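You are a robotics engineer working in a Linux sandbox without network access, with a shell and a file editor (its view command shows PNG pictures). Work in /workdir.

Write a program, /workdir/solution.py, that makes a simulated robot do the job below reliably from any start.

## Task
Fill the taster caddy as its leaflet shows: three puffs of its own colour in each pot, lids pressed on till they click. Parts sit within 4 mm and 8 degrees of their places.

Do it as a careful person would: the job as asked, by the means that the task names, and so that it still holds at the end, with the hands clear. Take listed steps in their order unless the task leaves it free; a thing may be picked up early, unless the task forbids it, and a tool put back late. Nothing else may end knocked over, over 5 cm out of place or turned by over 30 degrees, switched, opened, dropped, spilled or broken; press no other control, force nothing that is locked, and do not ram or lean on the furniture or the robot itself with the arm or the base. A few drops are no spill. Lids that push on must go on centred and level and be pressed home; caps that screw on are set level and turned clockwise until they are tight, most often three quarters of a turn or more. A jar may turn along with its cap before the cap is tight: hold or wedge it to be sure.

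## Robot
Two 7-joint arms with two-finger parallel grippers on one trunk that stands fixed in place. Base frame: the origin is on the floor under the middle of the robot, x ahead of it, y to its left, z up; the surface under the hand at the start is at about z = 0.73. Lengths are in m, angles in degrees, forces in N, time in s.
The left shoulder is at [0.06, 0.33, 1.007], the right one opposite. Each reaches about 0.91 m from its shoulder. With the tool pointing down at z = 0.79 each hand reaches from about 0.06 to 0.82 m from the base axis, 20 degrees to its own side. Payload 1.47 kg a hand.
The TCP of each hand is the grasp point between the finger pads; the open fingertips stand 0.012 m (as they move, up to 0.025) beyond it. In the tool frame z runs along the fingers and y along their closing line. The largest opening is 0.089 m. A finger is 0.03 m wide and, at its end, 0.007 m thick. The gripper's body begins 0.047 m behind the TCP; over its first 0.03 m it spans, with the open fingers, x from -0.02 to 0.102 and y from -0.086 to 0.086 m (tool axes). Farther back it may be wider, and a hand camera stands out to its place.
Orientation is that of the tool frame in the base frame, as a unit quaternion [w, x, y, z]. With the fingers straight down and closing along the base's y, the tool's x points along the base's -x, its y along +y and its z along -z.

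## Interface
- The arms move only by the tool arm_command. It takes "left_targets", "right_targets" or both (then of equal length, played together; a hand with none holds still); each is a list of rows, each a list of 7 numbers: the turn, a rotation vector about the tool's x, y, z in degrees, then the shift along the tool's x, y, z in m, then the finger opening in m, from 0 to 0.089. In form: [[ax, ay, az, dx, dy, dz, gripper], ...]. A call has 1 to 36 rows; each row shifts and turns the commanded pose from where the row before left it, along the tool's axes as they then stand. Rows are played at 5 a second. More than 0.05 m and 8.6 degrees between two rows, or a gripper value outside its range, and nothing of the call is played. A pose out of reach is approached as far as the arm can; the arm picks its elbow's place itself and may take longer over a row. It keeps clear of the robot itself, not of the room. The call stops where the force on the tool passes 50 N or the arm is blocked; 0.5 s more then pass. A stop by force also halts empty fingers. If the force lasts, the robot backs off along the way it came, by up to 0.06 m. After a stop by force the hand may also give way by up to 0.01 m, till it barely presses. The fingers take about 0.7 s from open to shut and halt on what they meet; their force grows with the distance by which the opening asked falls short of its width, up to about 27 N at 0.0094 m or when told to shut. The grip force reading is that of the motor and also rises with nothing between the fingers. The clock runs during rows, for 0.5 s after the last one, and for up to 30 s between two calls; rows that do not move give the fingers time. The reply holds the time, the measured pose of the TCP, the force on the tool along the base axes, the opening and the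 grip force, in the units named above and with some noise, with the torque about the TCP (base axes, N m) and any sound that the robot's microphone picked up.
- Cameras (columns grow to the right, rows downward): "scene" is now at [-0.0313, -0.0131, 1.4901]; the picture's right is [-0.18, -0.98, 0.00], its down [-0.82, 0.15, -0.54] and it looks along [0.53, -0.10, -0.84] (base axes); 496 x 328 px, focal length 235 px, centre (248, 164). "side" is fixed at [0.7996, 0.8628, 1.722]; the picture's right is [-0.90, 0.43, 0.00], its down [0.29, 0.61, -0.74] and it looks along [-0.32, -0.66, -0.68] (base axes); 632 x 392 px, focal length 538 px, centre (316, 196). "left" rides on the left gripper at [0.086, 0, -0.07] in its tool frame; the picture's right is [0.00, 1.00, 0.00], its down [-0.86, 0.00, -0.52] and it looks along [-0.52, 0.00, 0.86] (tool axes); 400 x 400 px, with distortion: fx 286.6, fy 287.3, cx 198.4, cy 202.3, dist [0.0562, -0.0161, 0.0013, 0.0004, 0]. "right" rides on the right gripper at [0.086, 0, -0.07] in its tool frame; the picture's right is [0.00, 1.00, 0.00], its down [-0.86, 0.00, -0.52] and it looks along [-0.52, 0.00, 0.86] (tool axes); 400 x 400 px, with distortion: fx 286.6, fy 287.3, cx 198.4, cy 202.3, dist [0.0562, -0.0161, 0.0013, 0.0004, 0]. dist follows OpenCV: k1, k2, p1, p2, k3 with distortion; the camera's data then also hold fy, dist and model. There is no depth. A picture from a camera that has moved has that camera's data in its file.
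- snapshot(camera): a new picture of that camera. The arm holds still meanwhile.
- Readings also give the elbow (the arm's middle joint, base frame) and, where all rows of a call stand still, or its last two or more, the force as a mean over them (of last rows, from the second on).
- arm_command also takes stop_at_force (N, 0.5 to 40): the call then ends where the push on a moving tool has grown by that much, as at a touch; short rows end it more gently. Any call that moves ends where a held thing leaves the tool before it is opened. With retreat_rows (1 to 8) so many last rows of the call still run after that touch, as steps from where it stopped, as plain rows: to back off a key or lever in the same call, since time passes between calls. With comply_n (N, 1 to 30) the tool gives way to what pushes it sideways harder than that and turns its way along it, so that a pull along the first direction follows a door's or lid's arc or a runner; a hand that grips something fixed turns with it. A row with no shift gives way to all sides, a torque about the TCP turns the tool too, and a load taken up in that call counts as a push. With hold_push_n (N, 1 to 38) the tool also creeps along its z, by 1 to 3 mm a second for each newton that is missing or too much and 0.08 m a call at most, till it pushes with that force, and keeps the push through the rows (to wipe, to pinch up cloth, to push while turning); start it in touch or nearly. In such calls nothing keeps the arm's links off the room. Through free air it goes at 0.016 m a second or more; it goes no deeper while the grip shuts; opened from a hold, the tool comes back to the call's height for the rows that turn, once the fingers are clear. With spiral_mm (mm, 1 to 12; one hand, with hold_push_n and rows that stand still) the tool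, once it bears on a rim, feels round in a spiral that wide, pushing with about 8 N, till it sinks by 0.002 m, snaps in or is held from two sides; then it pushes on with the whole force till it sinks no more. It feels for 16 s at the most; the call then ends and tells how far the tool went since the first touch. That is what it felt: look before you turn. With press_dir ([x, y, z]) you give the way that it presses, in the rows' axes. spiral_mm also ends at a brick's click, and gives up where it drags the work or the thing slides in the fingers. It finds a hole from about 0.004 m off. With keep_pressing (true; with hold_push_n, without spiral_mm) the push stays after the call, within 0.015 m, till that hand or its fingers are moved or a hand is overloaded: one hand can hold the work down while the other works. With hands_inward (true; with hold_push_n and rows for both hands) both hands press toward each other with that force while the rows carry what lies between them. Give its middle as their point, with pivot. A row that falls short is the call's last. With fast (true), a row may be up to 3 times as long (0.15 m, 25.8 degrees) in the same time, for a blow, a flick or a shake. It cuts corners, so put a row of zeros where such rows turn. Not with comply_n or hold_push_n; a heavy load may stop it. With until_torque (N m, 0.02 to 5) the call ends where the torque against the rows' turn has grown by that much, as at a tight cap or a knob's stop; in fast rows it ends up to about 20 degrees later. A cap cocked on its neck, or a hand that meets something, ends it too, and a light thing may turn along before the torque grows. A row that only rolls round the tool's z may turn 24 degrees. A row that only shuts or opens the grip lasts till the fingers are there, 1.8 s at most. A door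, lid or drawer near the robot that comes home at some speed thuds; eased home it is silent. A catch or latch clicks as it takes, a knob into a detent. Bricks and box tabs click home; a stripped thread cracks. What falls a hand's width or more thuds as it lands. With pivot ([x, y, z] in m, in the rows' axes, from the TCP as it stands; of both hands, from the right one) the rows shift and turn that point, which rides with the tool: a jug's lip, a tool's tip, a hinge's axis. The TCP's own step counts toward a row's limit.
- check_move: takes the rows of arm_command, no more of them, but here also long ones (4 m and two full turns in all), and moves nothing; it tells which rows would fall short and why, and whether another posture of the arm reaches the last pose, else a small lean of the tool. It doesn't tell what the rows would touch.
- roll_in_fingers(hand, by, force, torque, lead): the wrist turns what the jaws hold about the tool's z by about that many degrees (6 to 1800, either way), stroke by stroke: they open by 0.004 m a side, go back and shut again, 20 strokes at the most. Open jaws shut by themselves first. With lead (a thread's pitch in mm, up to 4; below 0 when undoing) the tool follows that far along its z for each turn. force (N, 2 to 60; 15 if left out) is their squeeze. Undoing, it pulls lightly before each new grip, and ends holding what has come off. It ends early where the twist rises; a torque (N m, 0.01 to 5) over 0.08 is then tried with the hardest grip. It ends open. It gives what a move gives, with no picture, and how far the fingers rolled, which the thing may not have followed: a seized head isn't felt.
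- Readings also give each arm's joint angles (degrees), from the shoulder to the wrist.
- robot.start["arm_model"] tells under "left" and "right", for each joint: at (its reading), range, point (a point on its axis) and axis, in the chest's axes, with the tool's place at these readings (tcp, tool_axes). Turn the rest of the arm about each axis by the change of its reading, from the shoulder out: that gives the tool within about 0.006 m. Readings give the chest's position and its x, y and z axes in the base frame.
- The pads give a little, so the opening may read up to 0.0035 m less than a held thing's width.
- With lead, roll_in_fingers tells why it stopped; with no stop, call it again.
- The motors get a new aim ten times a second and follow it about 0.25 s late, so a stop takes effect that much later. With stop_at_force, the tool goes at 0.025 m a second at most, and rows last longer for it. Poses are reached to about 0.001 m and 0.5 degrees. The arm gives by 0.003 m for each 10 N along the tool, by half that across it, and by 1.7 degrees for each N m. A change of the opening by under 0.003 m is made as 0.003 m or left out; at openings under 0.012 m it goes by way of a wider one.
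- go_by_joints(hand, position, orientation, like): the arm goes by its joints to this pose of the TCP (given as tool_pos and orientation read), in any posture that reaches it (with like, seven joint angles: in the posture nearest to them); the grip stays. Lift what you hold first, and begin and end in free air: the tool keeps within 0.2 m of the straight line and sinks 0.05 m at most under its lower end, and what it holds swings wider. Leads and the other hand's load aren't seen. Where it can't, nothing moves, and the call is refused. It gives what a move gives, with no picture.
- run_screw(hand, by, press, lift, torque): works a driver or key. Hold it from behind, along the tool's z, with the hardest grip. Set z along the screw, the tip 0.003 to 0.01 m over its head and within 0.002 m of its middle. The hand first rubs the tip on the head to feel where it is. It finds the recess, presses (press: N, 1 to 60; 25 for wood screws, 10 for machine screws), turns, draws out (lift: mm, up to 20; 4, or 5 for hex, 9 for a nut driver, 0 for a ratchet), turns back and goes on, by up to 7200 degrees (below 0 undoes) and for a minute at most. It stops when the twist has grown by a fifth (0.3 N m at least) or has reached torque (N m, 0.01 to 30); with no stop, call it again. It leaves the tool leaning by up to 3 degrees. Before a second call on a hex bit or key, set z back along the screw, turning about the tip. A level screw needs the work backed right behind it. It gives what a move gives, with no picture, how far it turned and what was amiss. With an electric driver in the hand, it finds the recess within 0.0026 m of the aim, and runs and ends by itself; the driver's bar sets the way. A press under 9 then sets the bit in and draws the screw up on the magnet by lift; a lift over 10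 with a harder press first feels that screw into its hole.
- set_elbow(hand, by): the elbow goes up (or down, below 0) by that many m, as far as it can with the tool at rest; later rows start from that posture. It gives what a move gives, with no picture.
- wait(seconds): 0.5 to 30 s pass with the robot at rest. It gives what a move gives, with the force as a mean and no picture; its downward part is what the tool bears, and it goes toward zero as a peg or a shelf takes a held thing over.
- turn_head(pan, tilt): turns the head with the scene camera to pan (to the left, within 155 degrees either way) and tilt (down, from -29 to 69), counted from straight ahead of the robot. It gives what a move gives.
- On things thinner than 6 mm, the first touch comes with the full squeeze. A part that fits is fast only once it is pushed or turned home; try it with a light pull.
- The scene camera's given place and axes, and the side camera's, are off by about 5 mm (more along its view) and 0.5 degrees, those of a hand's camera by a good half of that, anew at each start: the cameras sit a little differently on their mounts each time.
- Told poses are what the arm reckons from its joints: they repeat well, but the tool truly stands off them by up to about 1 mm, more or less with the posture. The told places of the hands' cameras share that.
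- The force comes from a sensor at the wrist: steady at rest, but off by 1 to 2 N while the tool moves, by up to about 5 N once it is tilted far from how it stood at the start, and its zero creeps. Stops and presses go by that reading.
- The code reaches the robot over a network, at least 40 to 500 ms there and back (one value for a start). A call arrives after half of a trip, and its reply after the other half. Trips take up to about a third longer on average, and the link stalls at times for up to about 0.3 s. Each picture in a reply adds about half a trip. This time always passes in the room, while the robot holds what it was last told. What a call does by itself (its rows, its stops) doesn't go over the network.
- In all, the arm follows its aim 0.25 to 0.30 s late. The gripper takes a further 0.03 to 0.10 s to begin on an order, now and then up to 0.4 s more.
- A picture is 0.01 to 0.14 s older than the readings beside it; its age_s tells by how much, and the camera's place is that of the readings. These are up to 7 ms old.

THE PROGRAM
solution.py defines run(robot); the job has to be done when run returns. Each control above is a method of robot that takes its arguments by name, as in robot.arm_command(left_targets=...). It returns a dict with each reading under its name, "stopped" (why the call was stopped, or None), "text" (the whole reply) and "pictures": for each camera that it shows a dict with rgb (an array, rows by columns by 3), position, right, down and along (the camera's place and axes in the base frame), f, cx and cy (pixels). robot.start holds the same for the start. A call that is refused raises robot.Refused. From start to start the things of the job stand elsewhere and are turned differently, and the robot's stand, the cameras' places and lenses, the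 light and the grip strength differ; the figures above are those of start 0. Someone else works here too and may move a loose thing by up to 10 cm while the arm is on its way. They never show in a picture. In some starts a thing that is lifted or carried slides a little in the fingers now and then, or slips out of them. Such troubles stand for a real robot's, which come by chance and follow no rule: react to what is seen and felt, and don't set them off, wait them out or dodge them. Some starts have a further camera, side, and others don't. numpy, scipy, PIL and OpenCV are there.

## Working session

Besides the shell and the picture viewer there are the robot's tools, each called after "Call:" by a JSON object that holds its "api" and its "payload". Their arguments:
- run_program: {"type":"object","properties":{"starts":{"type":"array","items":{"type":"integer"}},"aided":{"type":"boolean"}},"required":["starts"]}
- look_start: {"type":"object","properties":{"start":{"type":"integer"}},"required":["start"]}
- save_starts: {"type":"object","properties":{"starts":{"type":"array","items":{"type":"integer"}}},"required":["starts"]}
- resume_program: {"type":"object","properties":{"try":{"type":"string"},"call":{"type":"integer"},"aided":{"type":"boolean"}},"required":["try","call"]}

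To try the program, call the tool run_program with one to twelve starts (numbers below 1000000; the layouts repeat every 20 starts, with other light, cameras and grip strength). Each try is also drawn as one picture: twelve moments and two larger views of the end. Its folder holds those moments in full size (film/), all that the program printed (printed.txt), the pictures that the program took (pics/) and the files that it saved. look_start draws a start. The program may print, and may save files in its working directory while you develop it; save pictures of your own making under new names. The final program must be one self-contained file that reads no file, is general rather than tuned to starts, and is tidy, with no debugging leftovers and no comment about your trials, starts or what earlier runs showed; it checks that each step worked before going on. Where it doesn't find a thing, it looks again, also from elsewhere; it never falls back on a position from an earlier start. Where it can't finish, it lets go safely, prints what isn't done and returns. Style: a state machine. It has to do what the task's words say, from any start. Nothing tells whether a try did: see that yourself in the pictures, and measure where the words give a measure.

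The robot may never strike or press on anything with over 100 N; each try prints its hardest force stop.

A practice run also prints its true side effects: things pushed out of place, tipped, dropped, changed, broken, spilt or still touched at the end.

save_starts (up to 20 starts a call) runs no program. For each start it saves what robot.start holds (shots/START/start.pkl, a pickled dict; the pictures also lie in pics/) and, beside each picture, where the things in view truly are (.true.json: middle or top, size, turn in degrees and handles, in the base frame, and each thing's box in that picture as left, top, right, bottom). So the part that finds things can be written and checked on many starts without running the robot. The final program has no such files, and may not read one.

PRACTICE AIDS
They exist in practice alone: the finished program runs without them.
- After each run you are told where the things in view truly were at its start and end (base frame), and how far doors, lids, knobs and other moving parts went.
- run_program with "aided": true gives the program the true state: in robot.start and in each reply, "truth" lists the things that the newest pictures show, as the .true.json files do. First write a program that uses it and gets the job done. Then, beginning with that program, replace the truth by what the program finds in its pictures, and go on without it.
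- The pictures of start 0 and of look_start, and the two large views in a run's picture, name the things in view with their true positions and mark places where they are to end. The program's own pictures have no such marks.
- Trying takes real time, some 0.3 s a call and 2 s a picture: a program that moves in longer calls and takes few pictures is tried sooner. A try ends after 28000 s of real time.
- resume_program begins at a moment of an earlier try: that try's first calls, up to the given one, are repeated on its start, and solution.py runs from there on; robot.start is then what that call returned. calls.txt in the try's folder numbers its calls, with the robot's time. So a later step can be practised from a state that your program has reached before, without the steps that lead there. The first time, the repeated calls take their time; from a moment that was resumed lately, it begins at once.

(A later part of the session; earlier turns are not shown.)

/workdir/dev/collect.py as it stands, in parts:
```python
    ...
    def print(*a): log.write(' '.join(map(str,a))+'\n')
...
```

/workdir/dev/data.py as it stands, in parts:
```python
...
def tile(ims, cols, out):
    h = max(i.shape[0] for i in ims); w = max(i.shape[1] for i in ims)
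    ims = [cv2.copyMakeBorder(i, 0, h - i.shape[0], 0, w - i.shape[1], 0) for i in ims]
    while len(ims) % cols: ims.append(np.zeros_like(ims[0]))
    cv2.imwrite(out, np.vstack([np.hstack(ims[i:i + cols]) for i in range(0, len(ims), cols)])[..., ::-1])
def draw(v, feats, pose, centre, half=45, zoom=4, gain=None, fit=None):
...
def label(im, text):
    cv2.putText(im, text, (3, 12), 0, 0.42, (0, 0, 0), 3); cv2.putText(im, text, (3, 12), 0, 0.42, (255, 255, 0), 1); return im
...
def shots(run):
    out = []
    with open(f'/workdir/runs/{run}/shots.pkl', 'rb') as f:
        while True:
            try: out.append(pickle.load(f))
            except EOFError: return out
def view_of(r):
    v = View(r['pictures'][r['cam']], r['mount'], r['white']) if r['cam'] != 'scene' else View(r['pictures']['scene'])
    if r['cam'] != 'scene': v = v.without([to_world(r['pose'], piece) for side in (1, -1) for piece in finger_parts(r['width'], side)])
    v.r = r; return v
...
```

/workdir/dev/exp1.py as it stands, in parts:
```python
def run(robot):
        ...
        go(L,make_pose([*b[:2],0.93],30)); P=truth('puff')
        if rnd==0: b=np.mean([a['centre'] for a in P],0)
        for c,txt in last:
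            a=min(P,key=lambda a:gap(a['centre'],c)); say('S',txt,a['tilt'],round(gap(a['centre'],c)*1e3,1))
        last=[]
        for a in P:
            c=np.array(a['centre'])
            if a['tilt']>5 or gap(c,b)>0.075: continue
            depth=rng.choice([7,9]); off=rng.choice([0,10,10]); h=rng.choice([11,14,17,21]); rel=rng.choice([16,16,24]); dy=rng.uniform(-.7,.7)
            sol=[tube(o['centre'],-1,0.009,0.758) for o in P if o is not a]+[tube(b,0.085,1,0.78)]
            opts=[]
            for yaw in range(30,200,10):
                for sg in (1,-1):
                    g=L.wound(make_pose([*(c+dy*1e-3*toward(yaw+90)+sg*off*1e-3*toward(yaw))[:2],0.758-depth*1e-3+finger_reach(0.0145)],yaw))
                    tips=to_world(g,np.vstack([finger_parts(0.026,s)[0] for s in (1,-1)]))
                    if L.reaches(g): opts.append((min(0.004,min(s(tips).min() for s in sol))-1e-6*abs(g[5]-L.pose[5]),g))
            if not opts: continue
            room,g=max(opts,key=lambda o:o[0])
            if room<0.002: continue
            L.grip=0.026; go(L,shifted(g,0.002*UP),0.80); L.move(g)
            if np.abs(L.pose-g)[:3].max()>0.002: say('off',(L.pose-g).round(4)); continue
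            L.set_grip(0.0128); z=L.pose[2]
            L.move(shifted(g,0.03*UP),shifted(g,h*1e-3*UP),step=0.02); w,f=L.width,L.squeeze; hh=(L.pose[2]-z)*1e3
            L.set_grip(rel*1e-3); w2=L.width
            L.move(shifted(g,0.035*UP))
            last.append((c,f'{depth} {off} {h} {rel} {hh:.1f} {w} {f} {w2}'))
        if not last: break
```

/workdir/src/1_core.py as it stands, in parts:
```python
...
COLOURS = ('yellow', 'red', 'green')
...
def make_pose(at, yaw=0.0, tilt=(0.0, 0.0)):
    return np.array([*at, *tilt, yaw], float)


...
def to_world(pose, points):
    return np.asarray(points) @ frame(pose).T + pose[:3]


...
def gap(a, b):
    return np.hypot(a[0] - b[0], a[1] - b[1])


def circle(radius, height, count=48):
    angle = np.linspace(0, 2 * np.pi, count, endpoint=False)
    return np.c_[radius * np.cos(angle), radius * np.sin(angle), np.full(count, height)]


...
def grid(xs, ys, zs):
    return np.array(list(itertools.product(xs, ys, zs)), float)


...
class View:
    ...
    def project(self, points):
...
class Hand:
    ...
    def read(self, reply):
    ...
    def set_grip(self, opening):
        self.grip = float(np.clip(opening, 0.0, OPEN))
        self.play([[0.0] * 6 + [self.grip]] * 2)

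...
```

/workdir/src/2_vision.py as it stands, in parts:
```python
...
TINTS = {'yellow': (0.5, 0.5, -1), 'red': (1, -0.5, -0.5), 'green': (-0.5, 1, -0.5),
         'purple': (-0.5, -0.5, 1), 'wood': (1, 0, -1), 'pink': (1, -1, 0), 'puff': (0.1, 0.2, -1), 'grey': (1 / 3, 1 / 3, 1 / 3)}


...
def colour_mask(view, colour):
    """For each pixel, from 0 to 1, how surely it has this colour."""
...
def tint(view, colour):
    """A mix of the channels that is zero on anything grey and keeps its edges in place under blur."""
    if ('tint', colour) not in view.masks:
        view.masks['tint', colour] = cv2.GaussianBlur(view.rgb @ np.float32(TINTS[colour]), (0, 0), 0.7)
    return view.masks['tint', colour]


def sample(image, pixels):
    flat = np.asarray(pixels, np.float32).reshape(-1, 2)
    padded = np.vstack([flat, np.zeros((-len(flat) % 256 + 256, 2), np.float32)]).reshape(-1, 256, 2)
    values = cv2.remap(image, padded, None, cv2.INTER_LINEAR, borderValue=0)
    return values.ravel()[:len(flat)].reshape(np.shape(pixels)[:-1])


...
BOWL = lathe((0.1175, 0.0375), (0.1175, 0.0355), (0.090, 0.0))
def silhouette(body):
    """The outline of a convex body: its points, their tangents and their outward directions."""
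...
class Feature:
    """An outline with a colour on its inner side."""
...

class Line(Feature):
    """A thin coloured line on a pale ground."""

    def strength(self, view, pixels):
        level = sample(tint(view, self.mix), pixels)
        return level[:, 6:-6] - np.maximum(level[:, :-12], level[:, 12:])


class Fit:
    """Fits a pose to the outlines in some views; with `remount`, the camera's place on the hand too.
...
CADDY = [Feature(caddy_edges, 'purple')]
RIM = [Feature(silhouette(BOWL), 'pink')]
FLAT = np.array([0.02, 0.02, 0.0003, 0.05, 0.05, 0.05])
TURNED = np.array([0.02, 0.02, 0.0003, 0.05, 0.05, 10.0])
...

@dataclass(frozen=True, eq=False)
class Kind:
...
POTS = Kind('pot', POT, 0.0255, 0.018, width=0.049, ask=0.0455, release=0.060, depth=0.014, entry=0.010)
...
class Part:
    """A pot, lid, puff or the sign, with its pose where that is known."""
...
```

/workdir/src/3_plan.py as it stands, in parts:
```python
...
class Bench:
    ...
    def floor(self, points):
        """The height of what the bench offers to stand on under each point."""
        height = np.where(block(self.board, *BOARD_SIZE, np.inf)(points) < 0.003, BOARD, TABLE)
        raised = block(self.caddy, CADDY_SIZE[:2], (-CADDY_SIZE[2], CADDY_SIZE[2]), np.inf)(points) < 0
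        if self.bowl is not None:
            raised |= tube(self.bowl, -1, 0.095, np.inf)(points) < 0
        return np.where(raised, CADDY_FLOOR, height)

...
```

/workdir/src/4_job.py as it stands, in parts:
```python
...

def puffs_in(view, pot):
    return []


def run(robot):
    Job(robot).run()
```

Call:
{"api": "run_program", "payload": {"starts": [3,5], "aided": true}}

```text
start 3: the program ran to its end; ended at 162 s after 109 calls; force stops 0; side effects: none; picture: runs/016_start3/film.png
truly, at the start (base frame, m): cheese pot middle [0.303, -0.138, 0.756], turned 70.0 degrees; cheese puff middle [0.44, 0.457, 0.75], turned 48.0 degrees; cheese puff middle [0.399, 0.405, 0.75], turned -173.0 degrees; cheese puff middle [0.467, 0.419, 0.75], turned 59.0 degrees; chilli pot middle [0.596, -0.208, 0.756], turned 99.0 degrees; chilli puff middle [0.431, 0.392, 0.75], turned 155.0 degrees; chilli puff middle [0.414, 0.347, 0.75], turned 119.0 degrees; chilli puff middle [0.472, 0.375, 0.75], turned -62.0 degrees; seaweed pot middle [0.401, -0.195, 0.756], turned 93.0 degrees; seaweed puff middle [0.501, 0.444, 0.75], turned 173.0 degrees; seaweed puff middle [0.522, 0.385, 0.75], turned 153.0 degrees; seaweed puff middle [0.48, 0.333, 0.75], turned -161.0 degrees; taster sign middle [0.574, -0.13, 0.773], turned -90.0 degrees; yellow pot lid middle [0.424, -0.083, 0.743], turned -11.0 degrees; red pot lid middle [0.52, -0.145, 0.743], turned -174.0 degrees; green pot lid middle [0.483, -0.245, 0.743], turned -90.0 degrees
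truly, at the end (base frame, m): cheese pot middle [0.303, -0.138, 0.756], turned 70.0 degrees; cheese puff middle [0.414, 0.465, 0.749], turned 140.0 degrees; cheese puff middle [0.383, 0.414, 0.75], turned -174.0 degrees; cheese puff middle [0.455, 0.435, 0.749], turned -2.0 degrees; chilli pot middle [0.596, -0.208, 0.756], turned 99.0 degrees; chilli puff middle [0.412, 0.444, 0.749], turned -43.0 degrees; chilli puff middle [0.405, 0.33, 0.749], turned 19.0 degrees; chilli puff middle [0.483, 0.387, 0.749], turned -39.0 degrees; seaweed pot middle [0.401, -0.195, 0.756], turned 93.0 degrees; seaweed puff middle [0.477, 0.429, 0.75], turned 80.0 degrees; seaweed puff middle [0.526, 0.385, 0.75], turned 149.0 degrees; seaweed puff middle [0.392, 0.438, 0.749], turned 69.0 degrees; taster sign middle [0.574, -0.13, 0.773], turned -90.0 degrees; yellow pot lid middle [0.424, -0.083, 0.743], turned -11.0 degrees; red pot lid middle [0.52, -0.145, 0.743], turned -174.0 degrees; green pot lid middle [0.483, -0.245, 0.743], turned -90.0 degrees

start 5: the program ran to its end; ended at 244 s after 164 calls; force stops 0; side effects: none; picture: runs/016_start5/film.png
truly, at the start (base frame, m): cheese pot middle [0.311, -0.159, 0.756], turned 158.0 degrees; cheese puff middle [0.44, 0.457, 0.75], turned 49.0 degrees; cheese puff middle [0.399, 0.405, 0.75], turned -173.0 degrees; cheese puff middle [0.467, 0.419, 0.75], turned 59.0 degrees; chilli pot middle [0.402, -0.146, 0.756], turned -112.0 degrees; chilli puff middle [0.431, 0.392, 0.75], turned 155.0 degrees; chilli puff middle [0.414, 0.347, 0.75], turned 119.0 degrees; chilli puff middle [0.472, 0.375, 0.75], turned -62.0 degrees; seaweed pot middle [0.377, -0.266, 0.756], turned -109.0 degrees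; seaweed puff middle [0.501, 0.444, 0.75], turned 173.0 degrees; seaweed puff middle [0.521, 0.385, 0.75], turned 153.0 degrees; seaweed puff middle [0.48, 0.333, 0.75], turned -161.0 degrees; taster sign middle [0.574, -0.13, 0.773], turned -90.0 degrees; yellow pot lid middle [0.632, -0.157, 0.741], turned -77.0 degrees; red pot lid middle [0.506, -0.162, 0.743], turned 111.0 degrees; green pot lid middle [0.483, -0.245, 0.743], turned -90.0 degrees
truly, at the end (base frame, m): cheese pot middle [0.311, -0.159, 0.756], turned 158.0 degrees; cheese puff middle [0.455, 0.468, 0.749], turned -110.0 degrees; cheese puff middle [0.39, 0.441, 0.749], turned -36.0 degrees; cheese puff middle [0.408, 0.428, 0.749], turned 163.0 degrees; chilli pot middle [0.402, -0.146, 0.756], turned -112.0 degrees; chilli puff middle [0.394, 0.411, 0.749], turned -35.0 degrees; chilli puff middle [0.395, 0.367, 0.749], turned -2.0 degrees; chilli puff middle [0.456, 0.399, 0.749], turned -151.0 degrees; seaweed pot middle [0.377, -0.266, 0.756], turned -109.0 degrees; seaweed puff middle [0.474, 0.425, 0.75], turned 103.0 degrees; seaweed puff middle [0.533, 0.411, 0.749], turned -107.0 degrees; seaweed puff middle [0.457, 0.339, 0.749], turned 84.0 degrees; taster sign middle [0.574, -0.13, 0.773], turned -90.0 degrees; yellow pot lid middle [0.632, -0.157, 0.741], turned -77.0 degrees; red pot lid middle [0.506, -0.162, 0.743], turned 111.0 degrees; green pot lid middle [0.483, -0.245, 0.743], turned -90.0 degrees
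```

```bash
cd /workdir && cat runs/016_start*/log.txt | sort -k4,4n -k3,3n -k5,5n | awk '{print}' | head -70
```

```text
S 7 0 11 16 10.1 0.0151 6.0 0.0151 90 30.2
S 7 10 11 16 10.2 0.0139 6.3 0.0168 0 1.0
S 7 10 11 16 10.5 0.0148 6.3 0.0168 180 14.1
S 7 10 11 16 11.4 0.0148 5.4 0.0172 0 1.0
S 7 10 11 24 10.1 0.0139 4.0 0.024 0 1.0
S 7 10 11 24 10.2 0.014 4.0 0.0236 180 28.3
S 7 10 11 24 10.9 0.0148 3.8 0.024 90 21.2
S 7 10 11 24 11.7 0.0148 5.7 0.024 0 0.0
S 9 10 11 24 10.5 0.0148 5.9 0.024 0 0.0
S 9 10 11 24 11.7 0.0148 4.0 0.024 0 1.0
S 9 0 14 16 14.1 0.0145 6.5 0.0168 0 1.4
S 9 0 14 16 14.3 0.0148 7.8 0.0172 90 25.0
S 9 0 14 16 14.4 0.0148 6.4 0.0148 0 1.0
S 7 0 14 24 13.2 0.0148 5.6 0.0244 0 1.0
S 7 0 14 24 14.2 0.0151 5.7 0.0245 0 0.0
S 7 10 14 16 14.3 0.0148 8.1 0.0172 90 18.6
S 9 0 17 16 16.9 0.0144 2.7 0.0172 0 1.0
S 9 0 17 16 16.9 0.0151 4.6 0.0151 90 36.7
S 7 10 17 16 16.6 0.0148 5.0 0.0148 90 51.0
S 7 10 17 16 16.8 0.0148 5.3 0.0148 90 19.2
S 7 10 17 16 17.7 0.0151 5.8 0.0151 0 1.0
S 7 10 17 16 18.6 0.0151 6.2 0.0163 90 26.9
S 9 10 17 16 15.9 0.0148 6.1 0.0163 0 0.0
S 9 10 17 16 17.2 0.0152 4.2 0.0152 0 28.9
S 7 10 17 24 15.7 0.0133 0.0 0.024 90 3.6
S 7 10 17 24 17.2 0.0148 6.3 0.024 0 2.2
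S 9 10 17 24 16.8 0.0139 3.6 0.024 90 22.0
S 9 10 17 24 17.4 0.0148 5.9 0.024 90 15.6
S 7 0 21 16 20.9 0.0144 5.8 0.0168 90 21.3
S 7 0 21 16 21.1 0.0148 4.8 0.0148 0 66.1
S 9 0 21 16 20.1 0.0145 4.8 0.0172 0 7.2
S 9 0 21 16 22.4 0.0132 0.1 0.016 0 32.9
S 7 10 21 16 20.3 0.0139 4.3 0.016 90 25.3
S 7 10 21 16 20.3 0.0148 5.0 0.0172 180 31.1
S 7 10 21 16 20.7 0.0152 4.5 0.0152 0 5.0
S 7 10 21 24 20.2 0.0144 3.6 0.024 0 18.4
S 7 10 21 24 22.0 0.0145 6.6 0.024 0 34.5
S 9 10 21 24 20.2 0.0148 5.5 0.024 0 4.2
S 9 10 21 24 20.8 0.0148 6.1 0.024 0 0.0
S 9 10 21 24 21.4 0.0151 5.0 0.0245 0 1.0
S 9 10 21 24 21.6 0.0145 3.5 0.024 0 1.0
```

```bash
cd /workdir && python3 - <<'E'
s=open('dev/exp1.py').read()
s=s.replace("depth=rng.choice([7,9]); off=rng.choice([0,10,10]); h=rng.choice([11,14,17,21]); rel=rng.choice([16,16,24])","depth=rng.choice([9,12]); off=rng.choice([0,10]); h=rng.choice([2,4,6,8]); rel=rng.choice([16,24])")
s=s.replace("L.set_grip(rel*1e-3); w2=L.width","L.set_grip(rel*1e-3); L.set_grip(rel*1e-3); w2=L.width")
open('dev/exp1.py','w').write(s)
E
cat src/1_core.py src/2_vision.py src/3_plan.py dev/exp1.py > solution.py
```

```text
(no output)
```

Call:
{"api": "run_program", "payload": {"starts": [3], "aided": true}}

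```text
start 3: the program ran to its end; ended at 679 s after 471 calls; force stops 0; side effects: taster puff cheese2 broken; taster puff seaweed2 broken; picture: runs/017_start3/film.png
truly, at the start (base frame, m): cheese pot middle [0.303, -0.138, 0.756], turned 70.0 degrees; cheese puff middle [0.44, 0.457, 0.75], turned 48.0 degrees; cheese puff middle [0.399, 0.405, 0.75], turned -173.0 degrees; cheese puff middle [0.467, 0.419, 0.75], turned 59.0 degrees; chilli pot middle [0.596, -0.208, 0.756], turned 99.0 degrees; chilli puff middle [0.431, 0.392, 0.75], turned 155.0 degrees; chilli puff middle [0.414, 0.347, 0.75], turned 119.0 degrees; chilli puff middle [0.472, 0.375, 0.75], turned -62.0 degrees; seaweed pot middle [0.401, -0.195, 0.756], turned 93.0 degrees; seaweed puff middle [0.501, 0.444, 0.75], turned 173.0 degrees; seaweed puff middle [0.522, 0.385, 0.75], turned 153.0 degrees; seaweed puff middle [0.48, 0.333, 0.75], turned -161.0 degrees; taster sign middle [0.574, -0.13, 0.773], turned -90.0 degrees; yellow pot lid middle [0.424, -0.083, 0.743], turned -11.0 degrees; red pot lid middle [0.52, -0.145, 0.743], turned -174.0 degrees; green pot lid middle [0.483, -0.245, 0.743], turned -90.0 degrees
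truly, at the end (base frame, m): cheese pot middle [0.303, -0.138, 0.756], turned 70.0 degrees; cheese puff middle [0.434, 0.455, 0.75], turned 50.0 degrees; cheese puff middle [0.412, 0.436, 0.749], turned 56.0 degrees; cheese puff middle [0.47, 0.414, 0.75], turned 42.0 degrees; chilli pot middle [0.596, -0.208, 0.756], turned 99.0 degrees; chilli puff middle [0.42, 0.396, 0.749], turned 64.0 degrees; chilli puff middle [0.416, 0.34, 0.75], turned 134.0 degrees; chilli puff middle [0.459, 0.366, 0.749], turned -61.0 degrees; seaweed pot middle [0.401, -0.195, 0.756], turned 93.0 degrees; seaweed puff middle [0.501, 0.436, 0.75], turned 142.0 degrees; seaweed puff middle [0.43, 0.374, 0.749], turned -135.0 degrees; seaweed puff middle [0.44, 0.392, 0.747], turned 130.0 degrees; taster sign middle [0.574, -0.13, 0.773], turned -90.0 degrees; yellow pot lid middle [0.424, -0.083, 0.743], turned -11.0 degrees; red pot lid middle [0.52, -0.145, 0.743], turned -174.0 degrees; green pot lid middle [0.483, -0.245, 0.743], turned -90.0 degrees
```

```bash
cd /workdir && cat runs/017_start*/log.txt | sort -k4,4n -k2,2n -k5,5n | awk '{k=$4" d"$2" r"$5; a[k]=a[k]" "$10"/"$11} END{for(k in a) print k, a[k]}' | sort -n
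```

```text
0.0004 d[ r0.0037  /
2 d12 r16  0/0.0
2 d12 r24  0/0.0 0/1.0
2 d9 r16  0/1.0 0/1.0 0/1.4 0/1.0 0/0.0
2 d9 r24  0/1.0 0/0.0 0/1.0 0/1.4 0/0.0 0/2.2
4 d12 r16  0/7.6 0/1.4 0/1.4 0/1.0 0/51.4 0/1.4 90/40.0 90/18.4
4 d12 r24  0/1.0 0/1.4 0/1.4 0/1.0
4 d9 r16  0/1.0
4 d9 r24  0/1.0 0/0.0 0/0.0 0/1.4 0/1.4 0/1.0
6 d12 r16  0/0.0 90/14.1
6 d12 r24  0/1.0 0/1.4 0/0.0 0/0.0
6 d9 r16  0/0.0
6 d9 r24  0/2.8 0/1.4 0/1.4 0/1.0 0/1.0 0/0.0
8 d12 r16  0/2.0 0/2.0
8 d12 r24  0/1.0 0/2.8 0/3.2 0/1.0
8 d9 r16  0/2.0 0/2.2 0/2.0 0/1.0 0/1.4 0/0.0 90/13.9
8 d9 r24  0/2.8
```

```bash
cd /workdir && grep -n -v " 0 [0-3]\.[0-9]$" runs/017_start3/log.txt; awk '$7<0.0137 || $8>8' runs/017_start3/log.txt; tail -8 runs/017_start3/printed.txt | cut -c1-400; ls runs/017_start3 runs/017_start3/pics | head -30
```

```text
4:S 12 10 6 16 5.7 0.0148 5.5 0.0148 90 14.1
17:S 12 0 4 16 2.7 0.0148 4.1 0.0148 0 7.6
21:S 12 0 4 16 4.9 0.0148 4.4 0.0148 0 51.4
29:S 12 10 4 16 4.5 0.0148 5.3 0.0148 90 18.4
36:S 9 10 8 16 8.9 0.0148 3.4 0.0172 90 13.9
39:S 12 10 4 16 4.4 0.0148 4.7 0.0148 90 40.0
40:off [ 0.0002  0.0004  0.0037 -0.2865  0.4962  0.0015]
S 9 10 8 16 8.7 0.016 10.4 0.016 0 0.0
S 12 10 2 24 5.2 0.0132 0.4 0.024 0 1.0
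S 9 0 6 24 6.5 0.0132 0.1 0.024 0 1.4
S 12 10 8 16 7.3 0.0132 0.8 0.016 0 2.0
S 9 0 6 16 6.3 0.0132 0.0 0.016 0 0.0
S 9 10 2 16 1.5 0.0132 0.0 0.0164 0 1.0
S 9 10 6 24 6.9 0.0132 0.0 0.024 0 0.0
S 12 0 4 16 3.8 0.0128 0.1 0.0156 0 1.4
S 12 10 8 24 7.7 0.0132 0.7 0.024 0 2.8
S 9 0 4 24 4.3 0.0132 0.0 0.024 0 0.0
S 9 10 4 24 2.4 0.0136 0.7 0.0236 0 1.4
runs/017_start3:
calls.txt
film
film.png
log.txt
pics
printed.txt
solution.py

runs/017_start3/pics:
000_left.json
000_left.png
000_right.json
000_right.png
000_scene.json
000_scene.png
000_side.json
000_side.png
006_left.json
006_left.png
078_left.json
078_left.png
140_left.json
140_left.png
190_left.json
190_left.png
238_left.json
238_left.png
293_left.json
293_left.png
```

```bash
cd /workdir && cat -n runs/017_start3/log.txt | awk '{printf "%s:%s,%s,%s,%s w%s f%s t%s | ", $1,$3,$4,$5,$6,$8*1000,$9,$11} END{print ""}' | fold -w 230; cat runs/017_start3/printed.txt | cut -c1-300 | head; sed -n 1,6p runs/017_start3/calls.txt | cut -c1-200
```

```text
1:9,10,2,24 w14.8 f4.0 t0 | 2:9,10,8,24 w14.4 f6.1 t0 | 3:9,0,2,24 w14.8 f3.7 t0 | 4:12,10,6,16 w14.8 f5.5 t90 | 5:9,0,4,24 w14.8 f5.1 t0 | 6:9,0,2,24 w14.8 f5.2 t0 | 7:12,0,2,24 w14 f5.5 t0 | 8:12,10,8,24 w14.8 f4.5 t0 | 9:12,0,6
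,16 w14.4 f5.3 t0 | 10:12,0,6,24 w14.8 f6.7 t0 | 11:9,10,8,16 w14.4 f5.6 t0 | 12:9,10,6,24 w14.8 f4.6 t0 | 13:9,0,2,16 w14.8 f6.1 t0 | 14:12,10,8,24 w14.4 f4.3 t0 | 15:12,0,8,16 w14 f5.1 t0 | 16:9,0,4,24 w14 f3.0 t0 | 17:12,0,4,16
 w14.8 f4.1 t0 | 18:9,10,2,16 w14 f4.0 t0 | 19:9,10,6,24 w14.8 f4.6 t0 | 20:9,10,4,24 w14.4 f4.7 t0 | 21:12,0,4,16 w14.8 f4.4 t0 | 22:9,0,8,16 w14 f3.6 t0 | 23:9,10,8,16 w16 f10.4 t0 | 24:9,0,6,24 w14 f3.7 t0 | 25:9,10,4,24 w14.8 
f4.7 t0 | 26:12,0,4,24 w14.8 f5.6 t0 | 27:9,10,8,16 w14.4 f4.3 t0 | 28:12,10,8,24 w14.8 f4.7 t0 | 29:12,10,4,16 w14.8 f5.3 t90 | 30:9,0,6,24 w14.8 f3.8 t0 | 31:12,10,6,24 w14.4 f6.1 t0 | 32:9,0,8,16 w14.4 f2.8 t0 | 33:9,10,8,16 w1
4.8 f6.6 t0 | 34:9,10,2,24 w14.4 f5.5 t0 | 35:9,10,2,16 w14 f3.0 t0 | 36:9,10,8,16 w14.8 f3.4 t90 | 37:12,0,4,16 w14 f6.2 t0 | 38:12,10,4,24 w14 f3.7 t0 | 39:12,10,4,16 w14.8 f4.7 t90 | 40:[,0.0002,0.0004,0.0037 w496.2 f0.0015] t 
| 41:12,0,2,16 w14 f3.4 t0 | 42:9,10,2,24 w14.8 f4.2 t0 | 43:9,10,2,16 w14.4 f4.5 t0 | 44:12,0,4,16 w14.4 f3.2 t0 | 45:12,10,2,24 w13.2 f0.4 t0 | 46:9,0,6,24 w13.2 f0.1 t0 | 47:12,10,6,24 w14.8 f5.8 t0 | 48:9,10,4,16 w14 f4.2 t0 |
 49:12,10,8,16 w13.2 f0.8 t0 | 50:12,10,4,16 w14.8 f7.3 t0 | 51:9,0,6,16 w13.2 f0.0 t0 | 52:9,10,2,16 w13.2 f0.0 t0 | 53:12,10,4,24 w14.8 f5.9 t0 | 54:9,10,6,24 w13.2 f0.0 t0 | 55:9,10,2,24 w14 f6.0 t0 | 56:12,0,4,16 w12.8 f0.1 t0
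 | 57:12,10,8,24 w13.2 f0.7 t0 | 58:12,10,6,24 w14.8 f6.4 t0 | 59:9,0,4,24 w13.2 f0.0 t0 | 60:9,10,4,24 w13.6 f0.7 t0 | 61:12,10,4,24 w14.8 f4.9 t0 | 
1 3.0 s arm_command
2 4.8 s arm_command
3 12.8 s arm_command
4 15.2 s arm_command
5 15.4 s snapshot
6 18.1 s arm_command
```

```bash
cd /workdir && cat > /tmp/inpot.py <<'E'
exec(open('/workdir/dev/data.py').read())
ims=[]
for run in sys.argv[1].split(','):
    for r in shots(run):
        if r['state']=='CHECK':
            v=view_of(r); pot=r['poses'][(r['part']-3)//3][0]
            ims.append(label(draw(v,[],pot,pot,half=62,zoom=2),f"{r['n']}"))
tile(ims,6,'/tmp/v/m.png')
E
python3 /tmp/inpot.py 015_start0,015_start3
```

```text
(no output)
```

View /tmp/v/m.png

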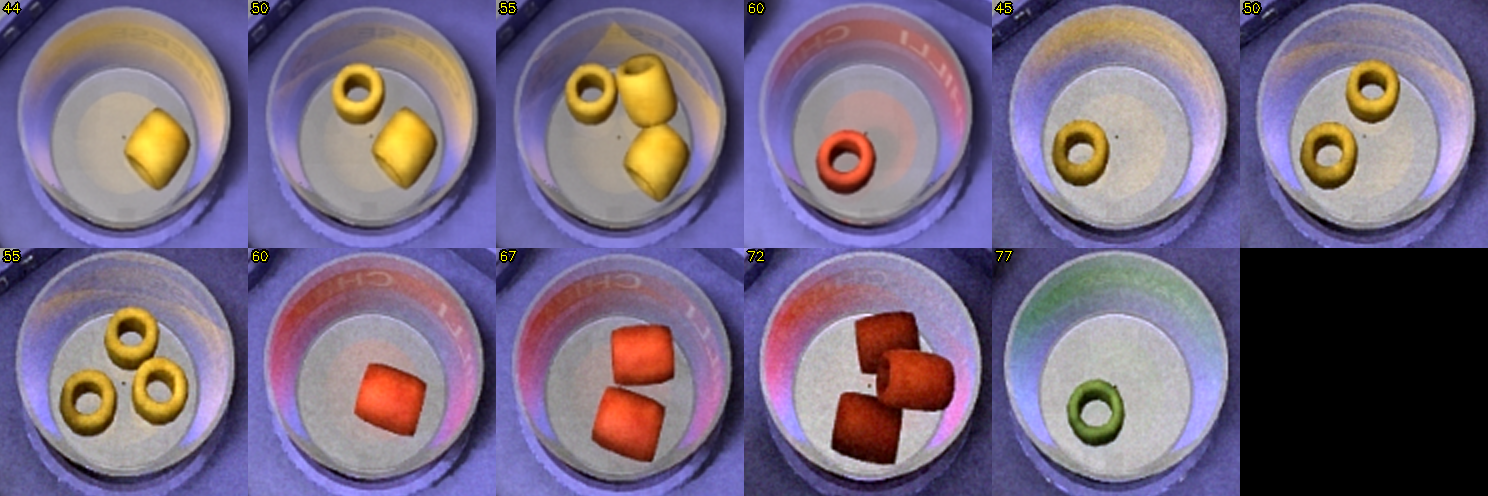

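```bash
cd /workdir && cat > /tmp/carry.py <<'E'
exec(open('/workdir/dev/data.py').read())
ims=[]
for run,ns in (('015_start3',(59,64,71,81)),('015_start0',None)):
    S=[r for r in shots(run) if r['state']=='CARRY' and r['part']>=3]
    for r in (S[-4:] if ns is None else [r for r in S if r['n'] in ns]):
            v=view_of(r); k=(r['part']-3)//3; pot=r['poses'][k][0]; P=Part(POTS,COLOURS[k])
            f=Fit(P.features,[v],pot,FLAT)
            ims.append(label(draw(v,P.features,f.pose,pot,half=85,zoom=2),f"{r['n']} {f.support.round(2)} {f.count}"))
tile(ims,4,'/tmp/v/m.png')
E
python3 /tmp/carry.py
```

```text
(no output)
```

View /tmp/v/m.png

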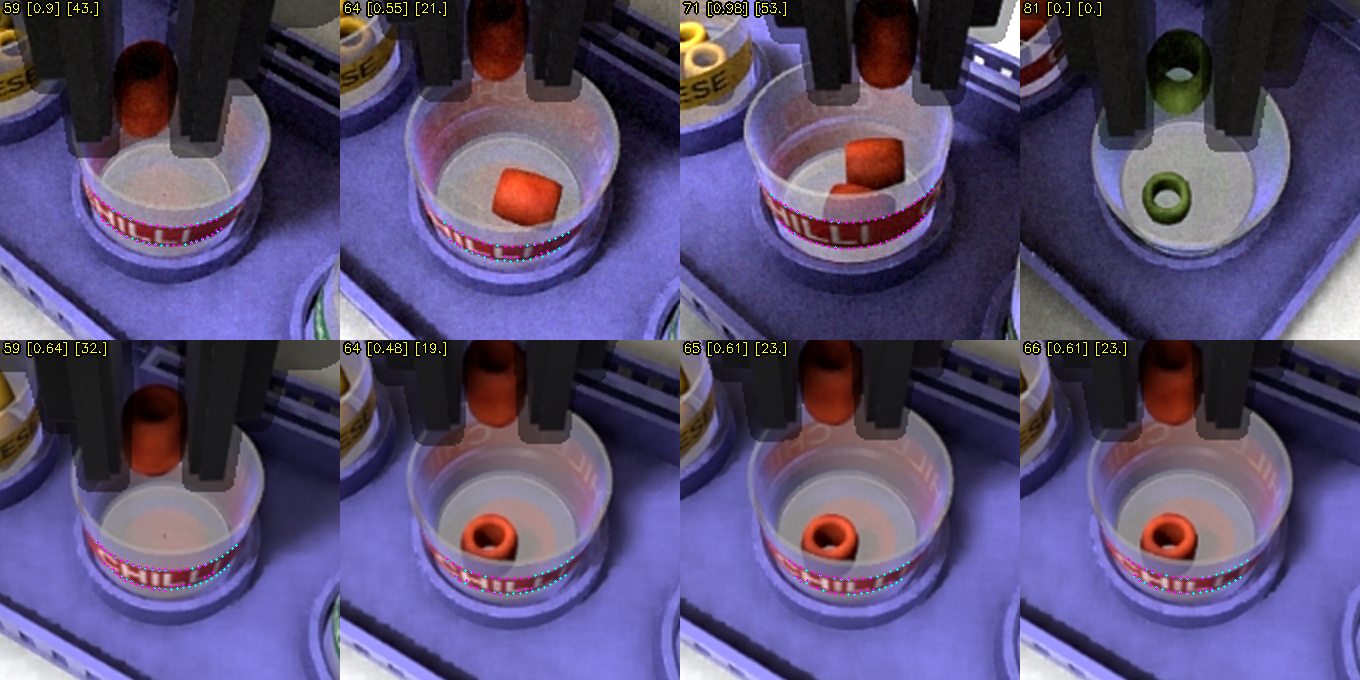

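```bash
cd /workdir && python3 - <<'E'
s=open('src/2_vision.py').read()
s=s.replace("""'puff': (0.1, 0.2, -1), 'grey'""","""'puff': (0.1, 0.2, -1),
         'pale': (0.5, 0.5, 0), 'grey'""")
s=s.replace('''class Line(Feature):''','''class Lip(Feature):
    """A pale edge with a colour on its outer side."""

    def strength(self, view, pixels):
        level, mask = sample(tint(view, 'pale'), pixels), sample(colour_mask(view, self.colour), pixels)
        return (level[:, 4:-8] - level[:, 8:-4]) * np.minimum(mask[:, 10:-2], mask[:, 12:])


class Line(Feature):''')
s=s.replace("RIM = [Feature(silhouette(BOWL), 'pink')]","RIM = [Feature(silhouette(BOWL), 'pink')]\nMOUTH = [Lip(silhouette(circle(0.0255, 0.018)), 'purple')]")
s=s.replace('''@dataclass(frozen=True, eq=False)''','''def puffs_in(view, pot):
    """The places of the puffs in a pot that is seen from above: the fewest that cover what is coloured on its floor."""
    cells = grid(*[np.arange(-0.02, 0.0201, 0.0005)] * 2, [-0.005])
    cells = to_world(pot, cells[np.hypot(cells[:, 0], cells[:, 1]) < 0.0185])
    red, green, blue = (sample(view.rgb[..., channel], view.project(cells)) for channel in range(3))
    spots = np.float32(cells[np.maximum(red, green) > 1.9 * blue + 4])
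    for count in range(1, 5) if len(spots) > 200 else ():
        _, owners, middles = cv2.kmeans(spots, count, None, (cv2.TERM_CRITERIA_MAX_ITER, 30, 0), 8, cv2.KMEANS_PP_CENTERS)
        if np.mean(np.linalg.norm(spots - middles[owners.ravel()], axis=1) > 0.0098) < 0.04:
            return [make_pose(middle) for middle in middles]
    return []


@dataclass(frozen=True, eq=False)''')
open('src/2_vision.py','w').write(s)
s=open('src/4_job.py').read()
s=s.replace('''def puffs_in(view, pot):
    return []


''','')
open('src/4_job.py','w').write(s)
E
cat > /tmp/inpot.py <<'E'
exec(open('/workdir/dev/data.py').read())
ims=[]
for run in sys.argv[1].split(','):
    for r in shots(run):
        if r['state']=='CHECK':
            k=(r['part']-3)//3
            v=view_of(r); pot=r['poses'][k][0]
            T=[a for a in r['truth'] if a['name']==['cheese pot','chilli pot','seaweed pot'][k]][0]
            f=Fit(MOUTH,[v],pot+[.002,-.002,0,0,0,0],FLAT,0.005)
            P=puffs_in(v,f.pose)
            TP=[a['centre'] for a in r['truth'] if 'puff' in a['name'] and gap(a['centre'],T['centre'])<0.03]
            print(r['n'],((f.pose[:3]-T['centre'])*1e3).round(1),((f.pose[:3]-pot[:3])*1e3).round(1),f.support.round(2),len(P),len(TP),[round(min(gap(p,t) for t in TP)*1e3,1) for p in P])
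            ims.append(label(draw(v,MOUTH,f.pose,pot,half=62,zoom=2),f"{r['n']}"))
tile(ims,6,'/tmp/v/m.png')
E
python3 /tmp/inpot.py 015_start0,015_start3; awk 'NR%22==0' runs/015_start0/joints.txt | cut -c1-120
```

```text
44 [-0.6 -0.   0.3] [ 0.1 -0.  -0.3] [0.99] 1 1 [np.float64(0.4)]
50 [-0.5  0.   0.3] [ 0.1  0.2 -0.3] [0.98] 2 2 [np.float64(0.8), np.float64(0.4)]
55 [-0.6  0.1  0.4] [ 0.   0.1 -0.2] [0.97] 3 3 [np.float64(1.5), np.float64(1.2), np.float64(0.7)]
60 [-0.5 -1.   0.3] [0.3 0.2 0.2] [0.84] 1 1 [np.float64(0.6)]
45 [-1.  -0.3  1.1] [ 0.1 -0.4 -0. ] [1.] 1 1 [np.float64(0.5)]
50 [-0.9 -0.3  1.3] [ 0.3 -0.   0.1] [0.98] 2 2 [np.float64(0.5), np.float64(0.5)]
55 [-0.9 -0.3  1.1] [ 0.3 -0.1 -0. ] [0.98] 3 3 [np.float64(0.6), np.float64(0.5), np.float64(0.2)]
60 [-0.1  0.4  0.6] [-0.1 -0.6  0.2] [0.97] 1 1 [np.float64(0.4)]
67 [-0.4  0.1  0.7] [-0.4 -0.6  0.3] [0.93] 2 2 [np.float64(0.0), np.float64(0.6)]
72 [ 0.2 -0.7  0.6] [-0.4 -0.9  0.2] [0.67] 3 3 [np.float64(0.5), np.float64(0.9), np.float64(1.2)]
77 [0.3 0.3 0.3] [-0.8 -0.2  0.2] [0.66] 1 1 [np.float64(1.4)]
57 a right [0.3443, -0.3891, 0.8475] [53.5, -66.4, -62.5, 166.9, -76.3, 73.0, -88.2] 0.0887 0.1 [-0.5, 0.1, -0.1]
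95 a right [0.5148, 0.0738, 0.9662] [175.4, -64.5, -93.9, 67.1, -48.0, 95.2, 94.7] 0.0601 0.0 [-0.3, 0.0, -0.5]
130 a right [0.5902, -0.3501, 0.8035] [114.6, -82.1, -89.1, 106.7, -81.1, 88.7, -68.7] 0.0632 0.0 [-0.1, -0.7, -0.4]
163 a right [0.3828, -0.346, 0.8321] [79.3, -80.9, -76.9, 149.7, -73.4, 88.2, -59.8] 0.0629 0.0 [-0.5, -0.3, -0.2]
196 a left [0.4006, 0.2962, 0.8296] [30.2, -10.3, -23.7, 152.3, -12.0, 39.0, -58.6] 0.0276 0.0 [0.1, 0.4, -0.1]
227 a left [0.4428, 0.3467, 0.83] [11.6, -2.2, -12.5, 144.4, -6.9, 39.2, -70.6] 0.0236 0.0 [0.6, 0.1, -0.5]
261 a left [0.4683, 0.31, 0.8302] [11.8, 2.3, -7.5, 139.0, -5.5, 40.1, -66.6] 0.0239 0.0 [0.6, 0.3, -0.3]
293 a left [0.4734, 0.2656, 0.8295] [14.8, 4.1, -4.6, 136.9, -5.0, 40.6, -60.5] 0.0245 0.1 [0.3, 0.1, -0.5]
323 a left [0.4222, 0.2874, 0.8301] [8.4, -7.7, -0.9, 151.8, -4.4, 33.1, -138.7] 0.0245 0.1 [0.5, 0.1, -0.3]
```

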